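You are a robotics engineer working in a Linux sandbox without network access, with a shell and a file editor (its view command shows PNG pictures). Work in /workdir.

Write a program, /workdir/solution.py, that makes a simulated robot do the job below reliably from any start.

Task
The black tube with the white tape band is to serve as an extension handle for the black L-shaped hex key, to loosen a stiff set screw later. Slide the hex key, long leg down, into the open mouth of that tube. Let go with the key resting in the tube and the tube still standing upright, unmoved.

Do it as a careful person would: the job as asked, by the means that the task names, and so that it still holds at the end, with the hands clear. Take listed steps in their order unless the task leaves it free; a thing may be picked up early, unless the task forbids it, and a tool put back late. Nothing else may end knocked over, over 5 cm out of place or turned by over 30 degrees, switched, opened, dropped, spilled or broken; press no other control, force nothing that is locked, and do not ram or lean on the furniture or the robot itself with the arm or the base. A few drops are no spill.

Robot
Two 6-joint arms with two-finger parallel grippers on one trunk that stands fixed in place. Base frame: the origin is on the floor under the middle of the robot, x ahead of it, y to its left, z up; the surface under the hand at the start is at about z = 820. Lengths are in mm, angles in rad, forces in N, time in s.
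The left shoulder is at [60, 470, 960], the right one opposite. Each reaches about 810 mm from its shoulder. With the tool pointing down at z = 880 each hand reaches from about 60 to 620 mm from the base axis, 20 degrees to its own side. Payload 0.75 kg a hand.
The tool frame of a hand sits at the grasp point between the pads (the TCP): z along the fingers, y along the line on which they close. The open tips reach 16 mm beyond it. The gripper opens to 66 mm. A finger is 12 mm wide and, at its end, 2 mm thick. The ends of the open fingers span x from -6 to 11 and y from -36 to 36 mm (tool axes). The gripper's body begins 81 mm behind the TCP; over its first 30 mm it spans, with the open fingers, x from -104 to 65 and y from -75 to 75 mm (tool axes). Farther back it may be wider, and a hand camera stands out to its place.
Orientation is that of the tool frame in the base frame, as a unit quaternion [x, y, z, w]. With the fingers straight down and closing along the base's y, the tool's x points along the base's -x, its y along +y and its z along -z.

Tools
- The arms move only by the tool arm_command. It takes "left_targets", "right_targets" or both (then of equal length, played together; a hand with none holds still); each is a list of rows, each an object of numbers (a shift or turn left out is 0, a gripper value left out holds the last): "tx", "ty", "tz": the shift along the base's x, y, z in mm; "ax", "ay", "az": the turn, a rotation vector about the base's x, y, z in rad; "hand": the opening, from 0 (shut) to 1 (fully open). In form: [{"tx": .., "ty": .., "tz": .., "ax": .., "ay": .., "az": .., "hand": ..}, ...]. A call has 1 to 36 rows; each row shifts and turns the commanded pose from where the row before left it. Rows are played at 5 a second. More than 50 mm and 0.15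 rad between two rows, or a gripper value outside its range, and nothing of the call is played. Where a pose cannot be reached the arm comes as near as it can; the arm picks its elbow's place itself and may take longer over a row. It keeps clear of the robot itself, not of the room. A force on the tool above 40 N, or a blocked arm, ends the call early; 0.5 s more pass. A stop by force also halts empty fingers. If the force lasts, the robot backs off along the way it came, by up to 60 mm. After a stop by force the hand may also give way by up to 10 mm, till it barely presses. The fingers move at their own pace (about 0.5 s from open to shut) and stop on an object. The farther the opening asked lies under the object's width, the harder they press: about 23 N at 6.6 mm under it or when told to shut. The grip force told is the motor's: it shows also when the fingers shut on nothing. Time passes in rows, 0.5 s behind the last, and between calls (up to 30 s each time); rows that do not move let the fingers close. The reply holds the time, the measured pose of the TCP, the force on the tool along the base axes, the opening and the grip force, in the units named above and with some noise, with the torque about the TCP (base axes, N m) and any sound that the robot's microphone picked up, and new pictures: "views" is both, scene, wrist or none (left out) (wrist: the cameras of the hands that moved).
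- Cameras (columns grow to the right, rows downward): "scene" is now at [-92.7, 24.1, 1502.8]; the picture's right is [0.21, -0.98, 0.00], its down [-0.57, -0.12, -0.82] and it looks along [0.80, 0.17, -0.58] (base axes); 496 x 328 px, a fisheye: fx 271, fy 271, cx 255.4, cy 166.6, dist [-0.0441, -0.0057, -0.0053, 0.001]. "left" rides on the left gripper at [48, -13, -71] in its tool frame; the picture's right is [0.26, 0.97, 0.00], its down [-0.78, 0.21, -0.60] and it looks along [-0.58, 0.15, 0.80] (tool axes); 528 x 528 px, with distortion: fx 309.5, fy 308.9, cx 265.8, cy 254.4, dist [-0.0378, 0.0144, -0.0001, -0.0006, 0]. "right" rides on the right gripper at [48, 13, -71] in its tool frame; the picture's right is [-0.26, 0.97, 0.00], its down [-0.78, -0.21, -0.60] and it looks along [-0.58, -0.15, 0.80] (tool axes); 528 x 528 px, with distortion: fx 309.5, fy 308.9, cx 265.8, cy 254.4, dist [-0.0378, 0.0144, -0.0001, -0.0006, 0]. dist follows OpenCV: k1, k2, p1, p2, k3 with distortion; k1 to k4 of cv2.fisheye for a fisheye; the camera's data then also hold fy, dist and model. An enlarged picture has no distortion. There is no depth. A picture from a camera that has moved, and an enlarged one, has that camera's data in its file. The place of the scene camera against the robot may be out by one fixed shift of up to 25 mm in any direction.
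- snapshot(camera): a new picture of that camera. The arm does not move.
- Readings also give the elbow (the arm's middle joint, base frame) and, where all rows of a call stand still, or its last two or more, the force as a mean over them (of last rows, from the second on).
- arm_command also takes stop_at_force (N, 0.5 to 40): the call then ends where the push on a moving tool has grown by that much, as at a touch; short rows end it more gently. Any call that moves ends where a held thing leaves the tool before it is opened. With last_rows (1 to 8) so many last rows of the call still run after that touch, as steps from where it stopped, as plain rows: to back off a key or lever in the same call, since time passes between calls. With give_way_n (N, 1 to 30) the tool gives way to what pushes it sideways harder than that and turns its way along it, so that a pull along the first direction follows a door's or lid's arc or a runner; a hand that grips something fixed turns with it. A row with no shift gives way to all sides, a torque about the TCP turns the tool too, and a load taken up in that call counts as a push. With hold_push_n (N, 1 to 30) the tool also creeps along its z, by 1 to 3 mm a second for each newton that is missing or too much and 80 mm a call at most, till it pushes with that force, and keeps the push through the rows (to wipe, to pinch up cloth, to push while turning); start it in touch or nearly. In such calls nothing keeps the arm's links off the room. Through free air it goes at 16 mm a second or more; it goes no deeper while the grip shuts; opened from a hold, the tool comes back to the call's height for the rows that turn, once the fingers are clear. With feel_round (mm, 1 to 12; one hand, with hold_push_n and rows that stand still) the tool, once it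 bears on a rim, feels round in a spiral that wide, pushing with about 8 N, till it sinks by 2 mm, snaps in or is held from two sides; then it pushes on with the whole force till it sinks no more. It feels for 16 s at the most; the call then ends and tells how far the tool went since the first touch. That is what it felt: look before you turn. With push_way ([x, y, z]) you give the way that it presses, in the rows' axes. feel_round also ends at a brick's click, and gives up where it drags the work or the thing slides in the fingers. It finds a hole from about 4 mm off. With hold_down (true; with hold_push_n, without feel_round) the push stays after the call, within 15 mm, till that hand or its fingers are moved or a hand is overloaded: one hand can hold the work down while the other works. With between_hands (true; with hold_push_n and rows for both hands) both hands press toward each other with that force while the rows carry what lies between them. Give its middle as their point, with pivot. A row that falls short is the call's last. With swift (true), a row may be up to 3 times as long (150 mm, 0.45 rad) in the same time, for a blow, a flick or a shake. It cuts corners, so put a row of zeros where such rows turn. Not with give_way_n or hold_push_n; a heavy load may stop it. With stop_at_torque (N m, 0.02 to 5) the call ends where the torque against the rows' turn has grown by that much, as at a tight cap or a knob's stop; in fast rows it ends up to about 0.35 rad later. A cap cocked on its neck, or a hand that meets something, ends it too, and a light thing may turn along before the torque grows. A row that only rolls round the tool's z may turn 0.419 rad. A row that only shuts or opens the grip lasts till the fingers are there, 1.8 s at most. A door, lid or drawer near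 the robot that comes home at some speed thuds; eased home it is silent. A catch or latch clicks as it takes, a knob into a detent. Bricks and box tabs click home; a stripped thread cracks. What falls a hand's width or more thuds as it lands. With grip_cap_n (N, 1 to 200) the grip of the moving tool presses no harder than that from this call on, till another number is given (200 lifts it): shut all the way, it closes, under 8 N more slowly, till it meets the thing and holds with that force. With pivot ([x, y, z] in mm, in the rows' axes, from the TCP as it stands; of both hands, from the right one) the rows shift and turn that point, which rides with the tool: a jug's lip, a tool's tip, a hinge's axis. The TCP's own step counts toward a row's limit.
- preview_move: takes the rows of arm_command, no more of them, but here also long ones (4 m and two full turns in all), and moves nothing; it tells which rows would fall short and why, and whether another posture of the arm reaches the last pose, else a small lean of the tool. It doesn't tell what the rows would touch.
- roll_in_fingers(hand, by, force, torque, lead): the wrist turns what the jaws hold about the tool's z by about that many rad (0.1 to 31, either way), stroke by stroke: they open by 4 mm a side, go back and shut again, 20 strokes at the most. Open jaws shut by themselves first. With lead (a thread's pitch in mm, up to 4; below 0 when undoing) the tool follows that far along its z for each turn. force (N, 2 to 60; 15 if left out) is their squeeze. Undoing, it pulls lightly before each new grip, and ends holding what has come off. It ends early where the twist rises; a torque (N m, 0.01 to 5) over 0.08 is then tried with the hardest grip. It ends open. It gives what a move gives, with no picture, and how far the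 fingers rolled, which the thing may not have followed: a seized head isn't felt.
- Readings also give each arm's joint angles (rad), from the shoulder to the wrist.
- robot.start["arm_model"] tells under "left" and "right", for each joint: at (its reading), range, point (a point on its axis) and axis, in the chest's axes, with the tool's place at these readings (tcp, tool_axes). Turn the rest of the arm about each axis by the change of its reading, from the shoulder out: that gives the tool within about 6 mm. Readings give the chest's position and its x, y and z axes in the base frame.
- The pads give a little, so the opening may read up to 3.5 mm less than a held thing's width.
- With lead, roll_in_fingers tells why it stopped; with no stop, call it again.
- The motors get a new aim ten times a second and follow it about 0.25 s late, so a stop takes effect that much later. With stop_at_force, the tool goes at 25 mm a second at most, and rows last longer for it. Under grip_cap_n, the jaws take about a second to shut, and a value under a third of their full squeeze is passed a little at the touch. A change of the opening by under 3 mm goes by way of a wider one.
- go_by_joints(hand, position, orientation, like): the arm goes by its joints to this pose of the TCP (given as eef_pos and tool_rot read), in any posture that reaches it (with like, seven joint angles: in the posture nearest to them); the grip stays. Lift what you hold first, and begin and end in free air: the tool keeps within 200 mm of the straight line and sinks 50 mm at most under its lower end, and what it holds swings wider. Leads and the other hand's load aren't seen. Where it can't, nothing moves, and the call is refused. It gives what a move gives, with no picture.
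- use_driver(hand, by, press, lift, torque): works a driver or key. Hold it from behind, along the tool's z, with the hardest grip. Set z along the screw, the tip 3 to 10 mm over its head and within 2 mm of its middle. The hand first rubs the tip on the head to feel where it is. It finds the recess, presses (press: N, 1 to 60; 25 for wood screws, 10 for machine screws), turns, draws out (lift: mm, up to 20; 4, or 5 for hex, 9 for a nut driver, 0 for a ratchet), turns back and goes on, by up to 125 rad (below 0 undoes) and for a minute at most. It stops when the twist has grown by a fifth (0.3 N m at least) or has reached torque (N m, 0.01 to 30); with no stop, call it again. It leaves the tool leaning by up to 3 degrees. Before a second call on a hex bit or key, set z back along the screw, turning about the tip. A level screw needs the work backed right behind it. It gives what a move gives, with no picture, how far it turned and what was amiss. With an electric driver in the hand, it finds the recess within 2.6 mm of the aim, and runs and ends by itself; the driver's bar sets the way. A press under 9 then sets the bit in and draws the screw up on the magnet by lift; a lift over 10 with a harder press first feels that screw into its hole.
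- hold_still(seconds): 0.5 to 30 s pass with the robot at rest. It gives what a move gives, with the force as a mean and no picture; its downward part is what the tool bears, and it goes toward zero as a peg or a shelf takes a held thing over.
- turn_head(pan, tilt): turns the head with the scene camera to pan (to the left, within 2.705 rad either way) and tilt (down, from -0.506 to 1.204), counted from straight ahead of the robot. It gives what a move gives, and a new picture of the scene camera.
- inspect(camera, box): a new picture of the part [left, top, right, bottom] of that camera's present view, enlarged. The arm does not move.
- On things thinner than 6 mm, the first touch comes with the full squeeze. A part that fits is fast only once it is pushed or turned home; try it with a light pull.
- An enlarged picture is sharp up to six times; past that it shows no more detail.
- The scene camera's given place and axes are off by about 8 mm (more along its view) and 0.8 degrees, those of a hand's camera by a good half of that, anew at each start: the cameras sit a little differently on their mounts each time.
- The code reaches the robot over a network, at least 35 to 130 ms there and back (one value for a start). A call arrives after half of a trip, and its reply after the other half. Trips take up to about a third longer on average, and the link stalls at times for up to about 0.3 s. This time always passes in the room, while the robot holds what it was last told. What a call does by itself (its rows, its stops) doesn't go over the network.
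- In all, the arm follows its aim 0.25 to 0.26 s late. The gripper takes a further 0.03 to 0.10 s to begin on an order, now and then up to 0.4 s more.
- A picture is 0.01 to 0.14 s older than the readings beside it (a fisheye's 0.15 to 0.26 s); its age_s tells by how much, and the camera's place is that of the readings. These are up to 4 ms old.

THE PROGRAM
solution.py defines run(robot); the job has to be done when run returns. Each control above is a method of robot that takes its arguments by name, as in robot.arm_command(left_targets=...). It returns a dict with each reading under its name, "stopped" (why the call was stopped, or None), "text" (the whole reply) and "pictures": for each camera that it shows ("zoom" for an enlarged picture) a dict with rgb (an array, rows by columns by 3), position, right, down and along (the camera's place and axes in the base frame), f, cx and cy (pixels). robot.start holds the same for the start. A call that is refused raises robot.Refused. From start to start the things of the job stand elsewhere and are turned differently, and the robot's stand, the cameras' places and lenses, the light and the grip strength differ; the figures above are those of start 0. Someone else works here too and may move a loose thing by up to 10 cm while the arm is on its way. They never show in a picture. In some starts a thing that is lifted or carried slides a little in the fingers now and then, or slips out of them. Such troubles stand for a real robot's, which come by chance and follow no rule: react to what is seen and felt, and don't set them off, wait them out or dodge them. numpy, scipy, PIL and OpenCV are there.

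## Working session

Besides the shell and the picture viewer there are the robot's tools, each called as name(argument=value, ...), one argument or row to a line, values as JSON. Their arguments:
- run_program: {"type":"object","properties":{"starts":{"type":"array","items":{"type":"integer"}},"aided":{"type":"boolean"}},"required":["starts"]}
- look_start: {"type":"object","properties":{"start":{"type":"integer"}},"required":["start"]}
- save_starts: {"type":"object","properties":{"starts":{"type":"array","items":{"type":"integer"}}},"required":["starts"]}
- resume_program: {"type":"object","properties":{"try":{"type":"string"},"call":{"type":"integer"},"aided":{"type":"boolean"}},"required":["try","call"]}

Start 0 reads:
time_s: 0.0
left_eef_pos: [268.8, 109.5, 1080.1]
left_tool_rot: [0.0, 1.0, 0.004, -0.002]
left_force: [0.4, 0.1, 0.8]
left_moment: [0.05, -0.01, -0.01]
left_width: 66.0
left_grasp_force: 0.1
left_joint angles: [1.045, 0.213, 0.0, 1.227, 0.0, 1.712, 1.045]
left_elbow: [121.4, 366.0, 1239.0]
right_eef_pos: [314.2, -163.7, 1072.7]
right_tool_rot: [-0.001, 1.0, -0.004, -0.003]
right_force: [0.1, -0.4, -0.6]
right_moment: [-0.04, 0.07, 0.01]
right_width: 65.8
right_grasp_force: 0.1
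right_joint angles: [0.878, 0.141, 0.0, 1.351, -0.002, 1.66, 0.876]
right_elbow: [124.1, -392.0, 1251.5]
chest position: [-0.0, 0.1, 959.9]
chest axes: [[1.0, 0.0, 0.0], [0.0, 1.0, 0.0], [0.0, 0.0, 1.0]]
head pan, tilt: [0.208, 0.616]
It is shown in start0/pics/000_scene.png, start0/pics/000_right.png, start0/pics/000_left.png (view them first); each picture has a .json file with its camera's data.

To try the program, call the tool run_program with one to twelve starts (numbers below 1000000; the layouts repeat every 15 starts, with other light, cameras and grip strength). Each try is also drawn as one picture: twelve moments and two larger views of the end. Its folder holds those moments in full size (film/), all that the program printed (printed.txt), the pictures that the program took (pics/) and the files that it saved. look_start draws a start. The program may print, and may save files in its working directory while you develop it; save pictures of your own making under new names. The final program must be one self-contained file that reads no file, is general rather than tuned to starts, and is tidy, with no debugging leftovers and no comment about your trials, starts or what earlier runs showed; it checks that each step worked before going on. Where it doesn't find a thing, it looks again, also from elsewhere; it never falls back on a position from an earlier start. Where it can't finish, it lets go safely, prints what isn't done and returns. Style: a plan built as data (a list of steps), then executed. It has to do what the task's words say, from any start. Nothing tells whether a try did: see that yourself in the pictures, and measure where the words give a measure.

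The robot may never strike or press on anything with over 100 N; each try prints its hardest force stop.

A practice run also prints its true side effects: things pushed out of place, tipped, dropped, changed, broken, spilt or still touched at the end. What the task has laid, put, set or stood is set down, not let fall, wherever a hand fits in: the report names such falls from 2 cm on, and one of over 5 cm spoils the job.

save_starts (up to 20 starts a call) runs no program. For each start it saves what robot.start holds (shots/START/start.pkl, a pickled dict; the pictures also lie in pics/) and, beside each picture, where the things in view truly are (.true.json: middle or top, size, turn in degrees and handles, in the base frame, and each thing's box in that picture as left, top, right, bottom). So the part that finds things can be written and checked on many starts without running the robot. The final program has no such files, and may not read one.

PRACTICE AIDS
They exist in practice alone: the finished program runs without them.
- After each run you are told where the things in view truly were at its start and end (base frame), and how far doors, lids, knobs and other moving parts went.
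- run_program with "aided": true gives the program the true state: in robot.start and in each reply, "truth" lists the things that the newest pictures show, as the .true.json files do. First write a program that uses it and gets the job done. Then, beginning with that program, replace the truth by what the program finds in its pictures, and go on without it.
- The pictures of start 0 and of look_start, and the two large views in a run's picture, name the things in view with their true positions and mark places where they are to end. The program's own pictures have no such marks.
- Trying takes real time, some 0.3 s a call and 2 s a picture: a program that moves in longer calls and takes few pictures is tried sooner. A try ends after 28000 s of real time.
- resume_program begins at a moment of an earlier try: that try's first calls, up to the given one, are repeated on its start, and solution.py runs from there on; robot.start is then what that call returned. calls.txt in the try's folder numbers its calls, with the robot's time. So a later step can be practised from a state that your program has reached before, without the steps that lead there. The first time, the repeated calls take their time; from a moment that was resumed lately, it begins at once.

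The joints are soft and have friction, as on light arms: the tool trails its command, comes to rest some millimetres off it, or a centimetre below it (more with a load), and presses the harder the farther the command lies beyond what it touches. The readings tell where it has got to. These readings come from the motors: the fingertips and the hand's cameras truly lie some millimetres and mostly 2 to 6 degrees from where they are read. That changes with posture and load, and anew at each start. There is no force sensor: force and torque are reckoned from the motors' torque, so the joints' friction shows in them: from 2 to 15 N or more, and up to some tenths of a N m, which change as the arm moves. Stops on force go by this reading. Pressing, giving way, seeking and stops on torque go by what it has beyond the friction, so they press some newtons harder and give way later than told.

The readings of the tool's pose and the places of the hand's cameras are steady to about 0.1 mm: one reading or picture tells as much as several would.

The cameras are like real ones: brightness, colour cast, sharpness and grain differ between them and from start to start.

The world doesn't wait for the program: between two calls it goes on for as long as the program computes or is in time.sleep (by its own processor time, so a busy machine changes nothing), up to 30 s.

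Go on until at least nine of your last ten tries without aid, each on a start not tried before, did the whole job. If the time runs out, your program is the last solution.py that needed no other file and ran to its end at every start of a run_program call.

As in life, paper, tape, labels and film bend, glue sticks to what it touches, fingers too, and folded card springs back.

```bash
cd /workdir; ls -laR . | head -50; cat start0/pics/*.json; nproc; free -g; python3 -V; python3 -c "import cv2, scipy, numpy; print(cv2.__version__, scipy.__version__, numpy.__version__)"
```

```text
.:
total 16
drwxr-xr-x  4 agent agent 4096 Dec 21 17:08 .
drwxr-xr-x 22 root  root  4096 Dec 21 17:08 ..
drwxr-xr-x  2 agent agent 4096 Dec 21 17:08 pics
drwxr-xr-x  3 agent agent 4096 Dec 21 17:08 start0

./pics:
total 8
drwxr-xr-x 2 agent agent 4096 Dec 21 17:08 .
drwxr-xr-x 4 agent agent 4096 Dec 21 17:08 ..

./start0:
total 12
drwxr-xr-x 3 agent agent 4096 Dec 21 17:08 .
drwxr-xr-x 4 agent agent 4096 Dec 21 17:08 ..
drwxr-xr-x 2 agent agent 4096 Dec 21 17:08 pics

./start0/pics:
total 900
drwxr-xr-x 2 agent agent   4096 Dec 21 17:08 .
drwxr-xr-x 3 agent agent   4096 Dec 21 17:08 ..
-rw-r--r-- 1 agent agent    272 Jan  1  1970 000_left.json
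-rw-r--r-- 1 agent agent 330934 Jan  1  1970 000_left.png
-rw-r--r-- 1 agent agent    279 Jan  1  1970 000_right.json
-rw-r--r-- 1 agent agent 315429 Jan  1  1970 000_right.png
-rw-r--r-- 1 agent agent    271 Jan  1  1970 000_scene.json
-rw-r--r-- 1 agent agent 245945 Jan  1  1970 000_scene.png
{"position": [222.5, 95.6, 1150.6], "right": [-0.2572, 0.9663, 0.01], "down": [0.7778, 0.2008, 0.5956], "along": [0.5736, 0.161, -0.8032], "f": 309.5, "cx": 265.8, "cy": 254.4, "fy": 308.9, "dist": [-0.0378, 0.0144, -0.0001, -0.0006, 0], "model": "radial", "age_s": 0.035}{"position": [266.2, -150.1, 1144.0], "right": [0.2532, 0.9674, -0.0099], "down": [0.7794, -0.1979, 0.5944], "along": [0.5731, -0.1582, -0.8041], "f": 309.5, "cx": 265.8, "cy": 254.4, "fy": 308.9, "dist": [-0.0378, 0.0144, -0.0001, -0.0006, 0], "model": "radial", "age_s": 0.023}{"position": [-92.7, 24.1, 1502.8], "right": [0.2057, -0.9786, 0.0], "down": [-0.5659, -0.1189, -0.8159], "along": [0.7984, 0.1678, -0.5782], "f": 271.0, "cx": 255.4, "cy": 166.6, "fy": 271.0, "dist": [-0.0441, -0.0057, -0.0053, 0.001], "model": "fisheye", "age_s": 0.22}2
               total        used        free      shared  buff/cache   available
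Mem:               3           0           3           0           0           3
Swap:              0           0           0
Python 3.13.15
4.12.0 1.16.1 2.3.5
```

View /workdir/start0/pics/000_scene.png

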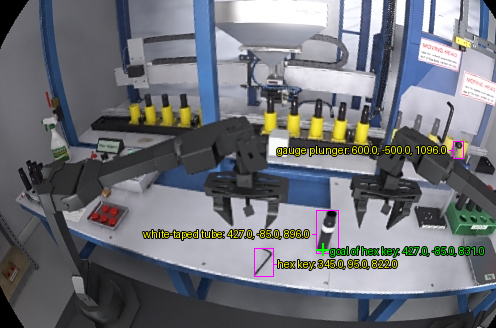

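View /workdir/start0/pics/000_right.png

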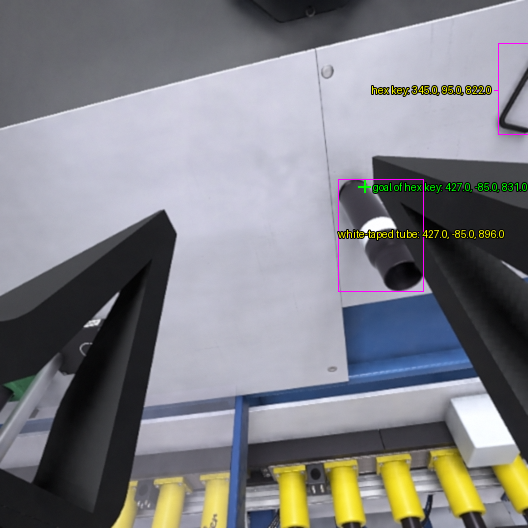

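View /workdir/start0/pics/000_left.png

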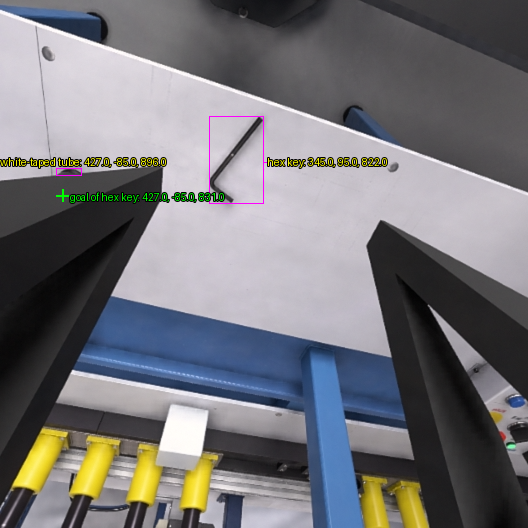

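save_starts(
  starts=[0,1,2,3,4,5,6,7,8,9,10,11,12,13,14,15,16,17,18,19],
)

```text
shots/0: start.pkl, pics/000_scene.true.json, pics/000_right.true.json, pics/000_left.true.json
shots/1: start.pkl, pics/000_scene.true.json, pics/000_right.true.json, pics/000_left.true.json
shots/2: start.pkl, pics/000_scene.true.json, pics/000_right.true.json, pics/000_left.true.json
shots/3: start.pkl, pics/000_scene.true.json, pics/000_right.true.json, pics/000_left.true.json
shots/4: start.pkl, pics/000_scene.true.json, pics/000_right.true.json, pics/000_left.true.json
shots/5: start.pkl, pics/000_scene.true.json, pics/000_right.true.json, pics/000_left.true.json
shots/6: start.pkl, pics/000_scene.true.json, pics/000_right.true.json, pics/000_left.true.json
shots/7: start.pkl, pics/000_scene.true.json, pics/000_right.true.json, pics/000_left.true.json
shots/8: start.pkl, pics/000_scene.true.json, pics/000_right.true.json, pics/000_left.true.json
shots/9: start.pkl, pics/000_scene.true.json, pics/000_right.true.json, pics/000_left.true.json
shots/10: start.pkl, pics/000_scene.true.json, pics/000_right.true.json, pics/000_left.true.json
shots/11: start.pkl, pics/000_scene.true.json, pics/000_right.true.json, pics/000_left.true.json
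shots/12: start.pkl, pics/000_scene.true.json, pics/000_right.true.json, pics/000_left.true.json
shots/13: start.pkl, pics/000_scene.true.json, pics/000_right.true.json, pics/000_left.true.json
shots/14: start.pkl, pics/000_scene.true.json, pics/000_right.true.json, pics/000_left.true.json
shots/15: start.pkl, pics/000_scene.true.json, pics/000_right.true.json, pics/000_left.true.json
shots/16: start.pkl, pics/000_scene.true.json, pics/000_right.true.json, pics/000_left.true.json
shots/17: start.pkl, pics/000_scene.true.json, pics/000_right.true.json, pics/000_left.true.json
shots/18: start.pkl, pics/000_scene.true.json, pics/000_right.true.json, pics/000_left.true.json
shots/19: start.pkl, pics/000_scene.true.json, pics/000_right.true.json, pics/000_left.true.json
```

```bash
cd /workdir; ls -R shots/0; cat shots/0/pics/*.true.json; python3 -c "
import pickle,numpy as np
d=pickle.load(open('shots/0/start.pkl','rb'))
def show(d,ind=0):
    for k,v in d.items():
        if isinstance(v,dict): print(' '*ind,k); show(v,ind+2)
        elif isinstance(v,np.ndarray) and v.size>20: print(' '*ind,k,v.shape,v.dtype)
        else: print(' '*ind,k,repr(v))
show(d)
"
```

```text
shots/0:
pics
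start.pkl

shots/0/pics:
000_left.json
000_left.png
000_left.true.json
000_right.json
000_right.png
000_right.true.json
000_scene.json
000_scene.png
000_scene.true.json
{"time_s": 0.0, "things": [{"name": "hex key", "centre": [345.0, 95.0, 822.0], "size": [95.0, 36.0, 5.0], "yaw": -23.0, "tilt": 0, "foot_top_z": [820.0, 825.0], "handles": [[330.0, 85.0, 822.0]], "box": [209, 116, 263, 203]}, {"name": "short tube", "top": [427.0, -85.0, 831.0], "size": [22.0, 22.0], "yaw": 129.0}, {"name": "white-taped tube", "centre": [427.0, -85.0, 896.0], "size": [35.0, 35.0, 152.0], "yaw": 129.0, "tilt": 0, "foot_top_z": [820.0, 972.0], "box": [56, 168, 81, 175]}, {"name": "gauge plunger", "centre": [600.0, -500.0, 1096.0], "handles": [[600.0, -500.0, 1156.0]], "moves": "slides", "axis": [0.0, 0.0, -1.0], "now": -0.0, "shut_open": [0.0, 45.0]}]}{"time_s": 0.0, "things": [{"name": "hex key", "centre": [345.0, 95.0, 822.0], "size": [95.0, 36.0, 5.0], "yaw": -23.0, "tilt": 0, "foot_top_z": [820.0, 825.0], "handles": [[330.0, 85.0, 822.0]], "box": [498, 43, 542, 134]}, {"name": "short tube", "top": [427.0, -85.0, 831.0], "size": [22.0, 22.0], "yaw": 129.0}, {"name": "white-taped tube", "centre": [427.0, -85.0, 896.0], "size": [35.0, 35.0, 152.0], "yaw": 129.0, "tilt": 0, "foot_top_z": [820.0, 972.0], "box": [338, 179, 423, 291]}, {"name": "gauge plunger", "centre": [600.0, -500.0, 1096.0], "handles": [[600.0, -500.0, 1156.0]], "moves": "slides", "axis": [0.0, 0.0, -1.0], "now": -0.0, "shut_open": [0.0, 45.0]}]}{"time_s": 0.0, "things": [{"name": "hex key", "centre": [345.0, 95.0, 822.0], "size": [95.0, 36.0, 5.0], "yaw": -23.0, "tilt": 0, "foot_top_z": [820.0, 825.0], "handles": [[330.0, 85.0, 822.0]], "box": [254, 248, 273, 276]}, {"name": "short tube", "top": [427.0, -85.0, 831.0], "size":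 [22.0, 22.0], "yaw": 129.0}, {"name": "white-taped tube", "centre": [427.0, -85.0, 896.0], "size": [35.0, 35.0, 152.0], "yaw": 129.0, "tilt": 0, "foot_top_z": [820.0, 972.0], "box": [316, 210, 338, 253]}, {"name": "gauge plunger", "centre": [600.0, -500.0, 1096.0], "handles": [[600.0, -500.0, 1156.0]], "moves": "slides", "axis": [0.0, 0.0, -1.0], "now": -0.0, "shut_open": [0.0, 45.0], "box": [453, 141, 463, 158]}]} stopped None
 text 'time_s: 0.0\nleft_eef_pos: [268.8, 109.5, 1080.1]\nleft_tool_rot: [0.0, 1.0, 0.004, -0.002]\nleft_force: [0.4, 0.1, 0.8]\nleft_moment: [0.05, -0.01, -0.01]\nleft_width: 66.0\nleft_grasp_force: 0.1\nleft_joint angles: [1.045, 0.213, 0.0, 1.227, 0.0, 1.712, 1.045]\nleft_elbow: [121.4, 366.0, 1239.0]\nright_eef_pos: [314.2, -163.7, 1072.7]\nright_tool_rot: [-0.001, 1.0, -0.004, -0.003]\nright_force: [0.1, -0.4, -0.6]\nright_moment: [-0.04, 0.07, 0.01]\nright_width: 65.8\nright_grasp_force: 0.1\nright_joint angles: [0.878, 0.141, 0.0, 1.351, -0.002, 1.66, 0.876]\nright_elbow: [124.1, -392.0, 1251.5]\nchest position: [-0.0, 0.1, 959.9]\nchest axes: [[1.0, 0.0, 0.0], [0.0, 1.0, 0.0], [0.0, 0.0, 1.0]]\nhead pan, tilt: [0.208, 0.616]'
 time_s 0.0
 left_eef_pos [268.8, 109.5, 1080.1]
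 left_tool_rot [0.0, 1.0, 0.004, -0.002]
 left_force [0.4, 0.1, 0.8]
 left_moment [0.05, -0.01, -0.01]
 left_width 66.0
 left_grasp_force 0.1
 left_joint angles [1.045, 0.213, 0.0, 1.227, 0.0, 1.712, 1.045]
 left_elbow [121.4, 366.0, 1239.0]
 right_eef_pos [314.2, -163.7, 1072.7]
 right_tool_rot [-0.001, 1.0, -0.004, -0.003]
 right_force [0.1, -0.4, -0.6]
 right_moment [-0.04, 0.07, 0.01]
 right_width 65.8
 right_grasp_force 0.1
 right_joint angles [0.878, 0.141, 0.0, 1.351, -0.002, 1.66, 0.876]
 right_elbow [124.1, -392.0, 1251.5]
 chest position [-0.0, 0.1, 959.9]
 chest axes [[1.0, 0.0, 0.0], [0.0, 1.0, 0.0], [0.0, 0.0, 1.0]]
 head pan, tilt [0.208, 0.616]
 pictures
   scene
     position array([ -92.7,   24.1, 1502.8])
     right array([ 0.2057, -0.9786,  0.    ])
     down array([-0.5659, -0.1189, -0.8159])
     along array([ 0.7984,  0.1678, -0.5782])
     f 271.0
     cx 255.4
     cy 166.6
     fy 271.0
     dist array([-0.0441, -0.0057, -0.0053,  0.001 ])
     model 'fisheye'
     age_s 0.22
     rgb (328, 496, 3) uint8
   right
     position array([ 266.2, -150.1, 1144. ])
     right array([ 0.2532,  0.9674, -0.0099])
     down array([ 0.7794, -0.1979,  0.5944])
     along array([ 0.5731, -0.1582, -0.8041])
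     f 309.5
     cx 265.8
     cy 254.4
     fy 308.9
     dist array([-0.0378,  0.0144, -0.0001, -0.0006,  0.    ])
     model 'radial'
     age_s 0.023
     rgb (528, 528, 3) uint8
   left
     position array([ 222.5,   95.6, 1150.6])
     right array([-0.2572,  0.9663,  0.01  ])
     down array([0.7778, 0.2008, 0.5956])
     along array([ 0.5736,  0.161 , -0.8032])
     f 309.5
     cx 265.8
     cy 254.4
     fy 308.9
     dist array([-0.0378,  0.0144, -0.0001, -0.0006,  0.    ])
     model 'radial'
     age_s 0.035
     rgb (528, 528, 3) uint8
 arm_model
   left
     at [1.04598, 0.21258, 0.0, 1.22732, -0.00052, 1.71234, 1.04528]
     range [[-3.05433, 3.05433], [-1.81514, 1.22173], [0.0, 0.0], [0.03491, 3.10669], [-3.05433, 3.05433], [-1.8326, 2.19911], [-3.05433, 3.05433]]
     point [[60.0, 470.0, -48.0], [60.0, 470.0, 0.0], [60.0, 470.0, 0.0], [120.9, 364.8, 280.7], [220.2, 193.2, 306.8], [269.9, 107.4, 319.8], [269.4, 108.4, 215.1]]
     axis [[0.0, 0.0, -1.0], [0.8654, 0.5011, 0.0], [0.0, 0.0, 0.0], [0.8654, 0.5011, 0.0], [-0.4968, 0.858, -0.1305], [0.8654, 0.5011, 0.0006], [0.0048, -0.0095, 0.9999]]
     slides [False, False, False, False, False, False, False]
     tcp [269.0, 109.3, 120.1]
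     tool_axes [[-1.0, -0.0002, 0.004], [-0.0002, 1.0, 0.0095], [-0.004, 0.0095, -0.9999]]
   right
     at [0.8786, 0.14085, 0.0, 1.35054, -0.00087, 1.66068, 0.87598]
     range [[-3.05433, 3.05433], [-1.81514, 1.22173], [0.0, 0.0], [0.03491, 3.10669], [-3.05433, 3.05433], [-1.8326, 2.19911], [-3.05433, 3.05433]]
     point [[60.0, -470.0, -48.1], [60.0, -470.0, 0.0], [60.0, -470.0, 0.0], [124.5, -392.2, 288.7], [251.8, -238.7, 304.5], [315.4, -162.0, 312.5], [314.8, -162.9, 207.7]]
     axis [[0.0, 0.0, 1.0], [-0.7698, 0.6383, 0.0], [0.0, 0.0, 0.0], [-0.7698, 0.6383, 0.0], [0.6363, 0.7674, 0.0793], [-0.7698, 0.6383, -0.0009], [-0.006, -0.0086, -0.9999]]
     slides [False, False, False, False, False, False, False]
     tcp [314.3, -163.7, 112.7]
     tool_axes [[-1.0, -0.0017, 0.0052], [-0.0018, 1.0, -0.0086], [-0.0052, -0.0086, -1.0]]
```

```bash
cd /workdir; python3 -c "
import pickle,json,numpy as np
for s in range(20):
    d=pickle.load(open(f'shots/{s}/start.pkl','rb'))
    t=json.load(open(f'shots/{s}/pics/000_scene.true.json'))
    print(s,d['left_eef_pos'],d['right_eef_pos'],d['head pan, tilt'] if 'head pan, tilt' in d else None, d['pictures']['scene']['position'])
    print('   ',json.dumps(t))
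"
```

```text
0 [268.8, 109.5, 1080.1] [314.2, -163.7, 1072.7] [0.208, 0.616] [ -92.7   24.1 1502.8]
    {"time_s": 0.0, "things": [{"name": "hex key", "centre": [345.0, 95.0, 822.0], "size": [95.0, 36.0, 5.0], "yaw": -23.0, "tilt": 0, "foot_top_z": [820.0, 825.0], "handles": [[330.0, 85.0, 822.0]], "box": [254, 248, 273, 276]}, {"name": "short tube", "top": [427.0, -85.0, 831.0], "size": [22.0, 22.0], "yaw": 129.0}, {"name": "white-taped tube", "centre": [427.0, -85.0, 896.0], "size": [35.0, 35.0, 152.0], "yaw": 129.0, "tilt": 0, "foot_top_z": [820.0, 972.0], "box": [316, 210, 338, 253]}, {"name": "gauge plunger", "centre": [600.0, -500.0, 1096.0], "handles": [[600.0, -500.0, 1156.0]], "moves": "slides", "axis": [0.0, 0.0, -1.0], "now": -0.0, "shut_open": [0.0, 45.0], "box": [453, 141, 463, 158]}]}
1 [264.5, 119.8, 1088.8] [330.8, -125.8, 1016.4] [-0.307, 1.15] [-136.4  -22.4 1450.7]
    {"time_s": 0.0, "things": [{"name": "hex key", "centre": [396.0, 77.0, 822.0], "size": [95.0, 36.0, 5.0], "yaw": 14.0, "tilt": 0, "foot_top_z": [820.0, 825.0], "handles": [[390.0, 60.0, 822.0]], "box": [159, 98, 181, 119]}, {"name": "short tube", "top": [285.0, -98.0, 831.0], "size": [22.0, 22.0], "yaw": -88.0}, {"name": "white-taped tube", "centre": [285.0, -98.0, 896.0], "size": [35.0, 35.0, 152.0], "yaw": -88.0, "tilt": 0, "foot_top_z": [820.0, 972.0], "box": [223, 83, 241, 129]}]}
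2 [300.1, 188.4, 1092.5] [276.1, -87.6, 1052.1] [-0.297, 1.201] [-141.3  -20.2 1447.1]
    {"time_s": 0.0, "things": [{"name": "hex key", "centre": [343.0, 117.0, 822.0], "size": [95.0, 36.0, 5.0], "yaw": 126.0, "tilt": 0, "foot_top_z": [820.0, 825.0], "handles": [[361.0, 118.0, 822.0]], "box": [145, 93, 167, 122]}, {"name": "short tube", "top": [376.0, -3.0, 831.0], "size": [22.0, 22.0], "yaw": -70.0}, {"name": "white-taped tube", "centre": [376.0, -3.0, 896.0], "size": [35.0, 35.0, 152.0], "yaw": -70.0, "tilt": 0, "foot_top_z": [820.0, 972.0], "box": [178, 47, 204, 93]}]}
3 [314.9, 163.0, 1083.8] [286.2, -44.1, 1067.4] [-0.033, 0.583] [ -88.6   -4.  1506.9]
    {"time_s": 0.0, "things": [{"name": "hex key", "centre": [370.0, 273.0, 822.0], "size": [95.0, 36.0, 5.0], "yaw": -16.0, "tilt": 0, "foot_top_z": [820.0, 825.0], "handles": [[357.0, 261.0, 822.0]], "box": [149, 254, 169, 282]}, {"name": "short tube", "top": [409.0, -141.0, 831.0], "size": [22.0, 22.0], "yaw": -174.0}, {"name": "white-taped tube", "centre": [409.0, -141.0, 896.0], "size": [35.0, 35.0, 152.0], "yaw": -174.0, "tilt": 0, "foot_top_z": [820.0, 972.0], "box": [284, 223, 301, 265]}]}
4 [383.6, 257.5, 1063.8] [339.9, -98.8, 1016.2] [0.538, 0.665] [-109.    58.5 1497.2]
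    {"time_s": 0.0, "things": [{"name": "hex key", "centre": [381.0, 233.0, 822.0], "size": [95.0, 36.0, 5.0], "yaw": -31.0, "tilt": 0, "foot_top_z": [820.0, 825.0], "handles": [[365.0, 225.0, 822.0]], "box": [276, 229, 302, 250]}, {"name": "short tube", "top": [539.0, -46.0, 831.0], "size": [22.0, 22.0], "yaw": -84.0}, {"name": "white-taped tube", "centre": [539.0, -46.0, 896.0], "size": [35.0, 35.0, 152.0], "yaw": -84.0, "tilt": 0, "foot_top_z": [820.0, 972.0], "box": [376, 199, 399, 240]}, {"name": "red cap", "centre": [361.0, 629.0, 830.0], "size": [36.0, 36.0, 12.0], "yaw": -90.0, "tilt": 0, "foot_top_z": [824.0, 836.0], "box": [181, 192, 191, 201]}]}
5 [397.2, 373.9, 1079.2] [289.0, 21.3, 1014.3] [0.089, 1.141] [-132.3    6.7 1451.4]
    {"time_s": 0.0, "things": [{"name": "hex key", "centre": [447.0, 214.0, 822.0], "size": [95.0, 36.0, 5.0], "yaw": -161.0, "tilt": 0, "foot_top_z": [820.0, 825.0], "handles": [[451.0, 231.0, 822.0]], "box": [201, 63, 217, 83]}, {"name": "short tube", "top": [418.0, 129.0, 831.0], "size": [22.0, 22.0], "yaw": 77.0}, {"name": "white-taped tube", "centre": [418.0, 129.0, 896.0], "size": [35.0, 35.0, 152.0], "yaw": 77.0, "tilt": 0, "foot_top_z": [820.0, 972.0], "box": [223, 40, 240, 84]}, {"name": "red cap", "centre": [361.0, 679.0, 830.0], "size": [36.0, 36.0, 12.0], "yaw": -90.0, "tilt": 0, "foot_top_z": [824.0, 836.0], "box": [78, 90, 87, 100]}, {"name": "reset button", "centre": [576.0, 682.0, 883.0], "handles": [[576.0, 682.0, 887.0]], "moves": "slides", "axis": [0.0, 0.0, -1.0], "now": -0.0, "shut_open": [0.0, 4.0]}, {"name": "red cap", "centre": [408.0, 705.0, 830.0], "size": [36.0, 36.0, 12.0], "yaw": -90.0, "tilt": 0, "foot_top_z": [824.0, 836.0], "box": [78, 80, 88, 90]}, {"name": "red cap", "centre": [361.0, 725.0, 830.0], "size":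 [36.0, 36.0, 12.0], "yaw": -90.0, "tilt": 0, "foot_top_z": [824.0, 836.0], "box": [69, 90, 80, 101]}, {"name": "cap tray", "centre": [385.0, 725.0, 829.0], "size": [150.0, 110.0, 18.0], "yaw": -90.0, "tilt": 0, "foot_top_z": [820.0, 838.0], "box": [57, 74, 97, 106]}, {"name": "emergency stop button", "centre": [657.0, 690.0, 905.0], "handles": [[657.0, 690.0, 908.0]], "moves": "slides", "axis": [0.0, 0.0, -1.0], "now": 0.0, "shut_open": [0.0, 8.0], "box": [99, 23, 110, 34]}]}
6 [341.3, 93.3, 1016.0] [358.9, -215.3, 1068.8] [-0.283, 0.536] [ -91.1  -33.6 1512.5]
    {"time_s": 0.0, "things": [{"name": "hex key", "centre": [294.0, 21.0, 822.0], "size": [95.0, 36.0, 5.0], "yaw": 57.0, "tilt": 0, "foot_top_z": [820.0, 825.0], "handles": [[301.0, 5.0, 822.0]], "box": [185, 304, 223, 316]}, {"name": "short tube", "top": [465.0, -178.0, 831.0], "size": [22.0, 22.0], "yaw": 142.0}, {"name": "white-taped tube", "centre": [465.0, -178.0, 896.0], "size": [35.0, 35.0, 152.0], "yaw": 142.0, "tilt": 0, "foot_top_z": [820.0, 972.0], "box": [251, 219, 264, 261]}, {"name": "gauge plunger", "centre": [550.0, -500.0, 1096.0], "handles": [[550.0, -500.0, 1156.0]], "moves": "slides", "axis": [0.0, 0.0, -1.0], "now": -0.0, "shut_open": [0.0, 45.0], "box": [336, 138, 352, 177]}]}
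7 [338.0, 246.6, 1071.3] [289.5, -4.1, 1015.4] [0.016, 0.747] [ -98.     1.7 1488.1]
    {"time_s": 0.0, "things": [{"name": "hex key", "centre": [370.0, 143.0, 822.0], "size": [95.0, 36.0, 5.0], "yaw": -3.0, "tilt": 0, "foot_top_z": [820.0, 825.0], "handles": [[360.0, 128.0, 822.0]], "box": [214, 206, 225, 231]}, {"name": "short tube", "top": [479.0, 132.0, 831.0], "size": [22.0, 22.0], "yaw": 6.0}, {"name": "white-taped tube", "centre": [479.0, 132.0, 896.0], "size": [35.0, 35.0, 152.0], "yaw": 6.0, "tilt": 0, "foot_top_z": [820.0, 972.0], "box": [215, 153, 230, 195]}]}
8 [348.6, 232.0, 1063.9] [283.2, -63.3, 1057.6] [-0.089, 0.51] [ -85.8  -10.7 1515.5]
    {"time_s": 0.0, "things": [{"name": "hex key", "centre": [514.0, 182.0, 822.0], "size": [95.0, 36.0, 5.0], "yaw": 173.0, "tilt": 0, "foot_top_z": [820.0, 825.0], "handles": [[525.0, 196.0, 822.0]], "box": [174, 247, 185, 270]}, {"name": "short tube", "top": [322.0, -21.0, 831.0], "size": [22.0, 22.0], "yaw": 92.0}, {"name": "white-taped tube", "centre": [322.0, -21.0, 896.0], "size": [35.0, 35.0, 152.0], "yaw": 92.0, "tilt": 0, "foot_top_z": [820.0, 972.0], "box": [239, 270, 253, 310]}]}
9 [298.2, 191.6, 1115.6] [271.7, -101.8, 1065.5] [0.159, 0.958] [-115.5   14.7 1466.7]
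    {"time_s": 0.0, "things": [{"name": "hex key", "centre": [546.0, 147.0, 822.0], "size": [95.0, 36.0, 5.0], "yaw": -9.0, "tilt": 0, "foot_top_z": [820.0, 825.0], "handles": [[534.0, 134.0, 822.0]]}, {"name": "short tube", "top": [433.0, 5.0, 831.0], "size": [22.0, 22.0], "yaw": 49.0}, {"name": "white-taped tube", "centre": [433.0, 5.0, 896.0], "size": [35.0, 35.0, 152.0], "yaw": 49.0, "tilt": 0, "foot_top_z": [820.0, 972.0], "box": [275, 99, 292, 144]}]}
10 [323.7, 143.0, 1017.0] [338.7, -104.0, 1047.5] [-0.056, 0.956] [-114.5   -5.2 1466.8]
    {"time_s": 0.0, "things": [{"name": "hex key", "centre": [404.0, 237.0, 822.0], "size": [95.0, 36.0, 5.0], "yaw": 43.0, "tilt": 0, "foot_top_z": [820.0, 825.0], "handles": [[407.0, 219.0, 822.0]], "box": [155, 143, 181, 160]}, {"name": "short tube", "top": [436.0, -158.0, 831.0], "size": [22.0, 22.0], "yaw": 151.0}, {"name": "white-taped tube", "centre": [436.0, -158.0, 896.0], "size": [35.0, 35.0, 152.0], "yaw": 151.0, "tilt": 0, "foot_top_z": [820.0, 972.0], "box": [287, 101, 304, 145]}]}
11 [322.9, 146.4, 1017.1] [282.2, -65.6, 1049.6] [-0.405, 1.201] [-143.8  -27.1 1447.1]
    {"time_s": 0.0, "things": [{"name": "hex key", "centre": [318.0, 104.0, 822.0], "size": [95.0, 36.0, 5.0], "yaw": 74.0, "tilt": 0, "foot_top_z": [820.0, 825.0], "handles": [[330.0, 91.0, 822.0]], "box": [136, 117, 167, 135]}, {"name": "short tube", "top": [506.0, -20.0, 831.0], "size": [22.0, 22.0], "yaw": 172.0}, {"name": "white-taped tube", "centre": [506.0, -20.0, 896.0], "size": [35.0, 35.0, 152.0], "yaw": 172.0, "tilt": 0, "foot_top_z": [820.0, 972.0], "box": [163, 31, 185, 71]}]}
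12 [345.7, 74.8, 1015.4] [395.6, -284.1, 1063.8] [0.435, 0.75] [-108.3   45.9 1487.7]
    {"time_s": 0.0, "things": [{"name": "hex key", "centre": [468.0, 58.0, 822.0], "size": [95.0, 36.0, 5.0], "yaw": 62.0, "tilt": 0, "foot_top_z": [820.0, 825.0], "handles": [[477.0, 42.0, 822.0]], "box": [314, 194, 343, 214]}, {"name": "short tube", "top": [420.0, -191.0, 831.0], "size": [22.0, 22.0], "yaw": 67.0}, {"name": "white-taped tube", "centre": [420.0, -191.0, 896.0], "size": [35.0, 35.0, 152.0], "yaw": 67.0, "tilt": 0, "foot_top_z": [820.0, 972.0], "box": [393, 206, 424, 246]}, {"name": "gauge plunger", "centre": [550.0, -550.0, 1096.0], "handles": [[550.0, -550.0, 1156.0]], "moves": "slides", "axis": [0.0, 0.0, -1.0], "now": -0.0, "shut_open": [0.0, 45.0], "box": [502, 182, 516, 202]}, {"name": "red cap", "centre": [561.0, -692.0, 987.0], "size": [36.0, 36.0, 12.0], "yaw": -90.0, "tilt": 0, "foot_top_z": [981.0, 993.0], "box": [516, 206, 524, 218]}, {"name": "outfeed guard", "centre": [702.0, -603.0, 1151.0], "handles": [[660.0, -550.0, 1160.0]], "moves": "slides", "axis": [0.0, -1.0, 0.0], "now": 0.0, "shut_open": [0.0, 380.0], "box": [418, 17, 538, 234]}]}
13 [307.0, 177.2, 1081.9] [343.3, -85.6, 1015.7] [0.187, 0.597] [ -91.2   21.8 1505.1]
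    {"time_s": 0.0, "things": [{"name": "hex key", "centre": [478.0, 53.0, 822.0], "size": [95.0, 36.0, 5.0], "yaw": 95.0, "tilt": 0, "foot_top_z": [820.0, 825.0], "handles": [[494.0, 45.0, 822.0]]}, {"name": "short tube", "top": [397.0, 33.0, 831.0], "size": [22.0, 22.0], "yaw": -169.0}, {"name": "white-taped tube", "centre": [397.0, 33.0, 896.0], "size": [35.0, 35.0, 152.0], "yaw": -169.0, "tilt": 0, "foot_top_z": [820.0, 972.0], "box": [274, 227, 289, 269]}]}
14 [353.4, 319.8, 1063.1] [289.9, -10.7, 1073.6] [0.695, 0.916] [-133.1   61.5 1470.6]
    {"time_s": 0.0, "things": [{"name": "hex key", "centre": [283.0, 220.0, 822.0], "size": [95.0, 36.0, 5.0], "yaw": -51.0, "tilt": 0, "foot_top_z": [820.0, 825.0], "handles": [[265.0, 218.0, 822.0]], "box": [287, 183, 320, 194]}, {"name": "short tube", "top": [312.0, 61.0, 831.0], "size": [22.0, 22.0], "yaw": -128.0}, {"name": "white-taped tube", "centre": [312.0, 61.0, 896.0], "size": [35.0, 35.0, 152.0], "yaw": -128.0, "tilt": 0, "foot_top_z": [820.0, 972.0], "box": [348, 175, 379, 218]}, {"name": "red cap", "centre": [311.0, 679.0, 830.0], "size": [36.0, 36.0, 12.0], "yaw": -90.0, "tilt": 0, "foot_top_z": [824.0, 836.0], "box": [196, 108, 205, 117]}, {"name": "red cap", "centre": [358.0, 705.0, 830.0], "size": [36.0, 36.0, 12.0], "yaw": -90.0, "tilt": 0, "foot_top_z": [824.0, 836.0], "box": [200, 99, 210, 108]}]}
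15 [331.0, 126.0, 1039.9] [376.0, -183.0, 1017.0] [0.033, 1.201] [-138.2    2.3 1447.1]
    {"time_s": 0.0, "things": [{"name": "hex key", "centre": [345.0, 95.0, 822.0], "size": [95.0, 36.0, 5.0], "yaw": -23.0, "tilt": 0, "foot_top_z": [820.0, 825.0], "handles": [[330.0, 85.0, 822.0]], "box": [221, 75, 237, 103]}, {"name": "short tube", "top": [427.0, -85.0, 831.0], "size": [22.0, 22.0], "yaw": 129.0}, {"name": "white-taped tube", "centre": [427.0, -85.0, 896.0], "size": [35.0, 35.0, 152.0], "yaw": 129.0, "tilt": 0, "foot_top_z": [820.0, 972.0], "box": [280, 30, 299, 75]}, {"name": "gauge plunger", "centre": [600.0, -500.0, 1096.0], "handles": [[600.0, -500.0, 1156.0]], "moves": "slides", "axis": [0.0, 0.0, -1.0], "now": -0.0, "shut_open": [0.0, 45.0], "box": [396, -27, 440, 22]}]}
16 [269.4, 108.6, 1062.4] [332.6, -121.0, 1046.1] [-0.093, 0.648] [ -92.3  -10.7 1499.2]
    {"time_s": 0.0, "things": [{"name": "hex key", "centre": [396.0, 77.0, 822.0], "size": [95.0, 36.0, 5.0], "yaw": 14.0, "tilt": 0, "foot_top_z": [820.0, 825.0], "handles": [[390.0, 60.0, 822.0]], "box": [206, 233, 225, 257]}, {"name": "short tube", "top": [285.0, -98.0, 831.0], "size": [22.0, 22.0], "yaw": -88.0}, {"name": "white-taped tube", "centre": [285.0, -98.0, 896.0], "size": [35.0, 35.0, 152.0], "yaw": -88.0, "tilt": 0, "foot_top_z": [820.0, 972.0], "box": [273, 234, 290, 277]}]}
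17 [326.8, 262.0, 1082.9] [349.2, -58.2, 1015.5] [-0.031, 1.201] [-138.2   -2.1 1447.1]
    {"time_s": 0.0, "things": [{"name": "hex key", "centre": [343.0, 117.0, 822.0], "size": [95.0, 36.0, 5.0], "yaw": 126.0, "tilt": 0, "foot_top_z": [820.0, 825.0], "handles": [[361.0, 118.0, 822.0]], "box": [190, 76, 216, 100]}, {"name": "short tube", "top": [376.0, -3.0, 831.0], "size": [22.0, 22.0], "yaw": -70.0}, {"name": "white-taped tube", "centre": [376.0, -3.0, 896.0], "size": [35.0, 35.0, 152.0], "yaw": -70.0, "tilt": 0, "foot_top_z": [820.0, 972.0], "box": [238, 36, 253, 81]}, {"name": "red cap", "centre": [361.0, 629.0, 830.0], "size": [36.0, 36.0, 12.0], "yaw": -90.0, "tilt": 0, "foot_top_z": [824.0, 836.0], "box": [63, 95, 73, 106]}]}
18 [383.1, 252.2, 1037.6] [337.1, -107.3, 1050.2] [0.49, 1.201] [-146.3   32.4 1447.1]
    {"time_s": 0.0, "things": [{"name": "hex key", "centre": [370.0, 273.0, 822.0], "size": [95.0, 36.0, 5.0], "yaw": -16.0, "tilt": 0, "foot_top_z": [820.0, 825.0], "handles": [[357.0, 261.0, 822.0]], "box": [263, 55, 285, 78]}, {"name": "short tube", "top": [409.0, -141.0, 831.0], "size": [22.0, 22.0], "yaw": -174.0}, {"name": "white-taped tube", "centre": [409.0, -141.0, 896.0], "size": [35.0, 35.0, 152.0], "yaw": -174.0, "tilt": 0, "foot_top_z": [820.0, 972.0], "box": [389, 80, 429, 126]}, {"name": "gauge plunger", "centre": [550.0, -450.0, 1096.0], "handles": [[550.0, -450.0, 1156.0]], "moves": "slides", "axis": [0.0, 0.0, -1.0], "now": -0.0, "shut_open": [0.0, 45.0], "box": [492, 64, 530, 118]}]}
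19 [408.7, 298.1, 1040.2] [349.2, -59.3, 1015.6] [0.098, 0.682] [ -94.4   11.1 1495.2]
    {"time_s": 0.0, "things": [{"name": "hex key", "centre": [381.0, 233.0, 822.0], "size": [95.0, 36.0, 5.0], "yaw": -31.0, "tilt": 0, "foot_top_z": [820.0, 825.0], "handles": [[365.0, 225.0, 822.0]], "box": [193, 216, 214, 241]}, {"name": "short tube", "top": [539.0, -46.0, 831.0], "size": [22.0, 22.0], "yaw": -85.0}, {"name": "white-taped tube", "centre": [539.0, -46.0, 896.0], "size": [35.0, 35.0, 152.0], "yaw": -85.0, "tilt": 0, "foot_top_z": [820.0, 972.0], "box": [289, 160, 301, 200]}, {"name": "red cap", "centre": [361.0, 629.0, 830.0], "size": [36.0, 36.0, 12.0], "yaw": -90.0, "tilt": 0, "foot_top_z": [824.0, 836.0], "box": [92, 211, 102, 221]}, {"name": "red cap", "centre": [408.0, 655.0, 830.0], "size": [36.0, 36.0, 12.0], "yaw": -90.0, "tilt": 0, "foot_top_z": [824.0, 836.0], "box": [92, 200, 102, 210]}, {"name": "red cap", "centre": [361.0, 675.0, 830.0], "size": [36.0, 36.0, 12.0], "yaw": -90.0, "tilt": 0, "foot_top_z": [824.0, 836.0], "box": [83, 209, 93, 220]}, {"name": "cap tray", "centre": [385.0, 675.0, 829.0], "size": [150.0, 110.0, 18.0], "yaw": -90.0, "tilt": 0, "foot_top_z": [820.0, 838.0], "box": [70, 194, 113, 225]}, {"name": "emergency stop button", "centre": [657.0, 640.0, 905.0], "handles": [[657.0, 640.0, 908.0]], "moves": "slides", "axis": [0.0, 0.0, -1.0], "now": 0.0, "shut_open": [0.0, 8.0], "box": [118, 145, 126, 153]}]}
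```

```bash
cd /workdir; mkdir -p tmp; python3 -c "
import pickle,json,numpy as np,cv2
ims=[]
for s in range(15):
    d=pickle.load(open(f'shots/{s}/start.pkl','rb'))
    im=d['pictures']['scene']['rgb'].copy()
    cv2.putText(im,str(s),(10,30),0,1,(255,0,0),2)
    ims.append(im)
ims.append(ims[0]*0)
m=np.vstack([np.hstack(ims[i*4:i*4+4]) for i in range(4)])
cv2.imwrite('tmp/scenes.png',m[...,::-1])
for c in ['left','right']:
  ims=[]
  for s in range(15):
    d=pickle.load(open(f'shots/{s}/start.pkl','rb'))
    im=d['pictures'][c]['rgb'].copy()
    cv2.putText(im,str(s),(10,30),0,1,(255,0,0),2)
    ims.append(cv2.resize(im,(400,400),interpolation=cv2.INTER_AREA))
  m=np.vstack([np.hstack(ims[i*5:i*5+5]) for i in range(3)])
  cv2.imwrite(f'tmp/{c}.png',m[...,::-1])
"
```

```text
(no output)
```

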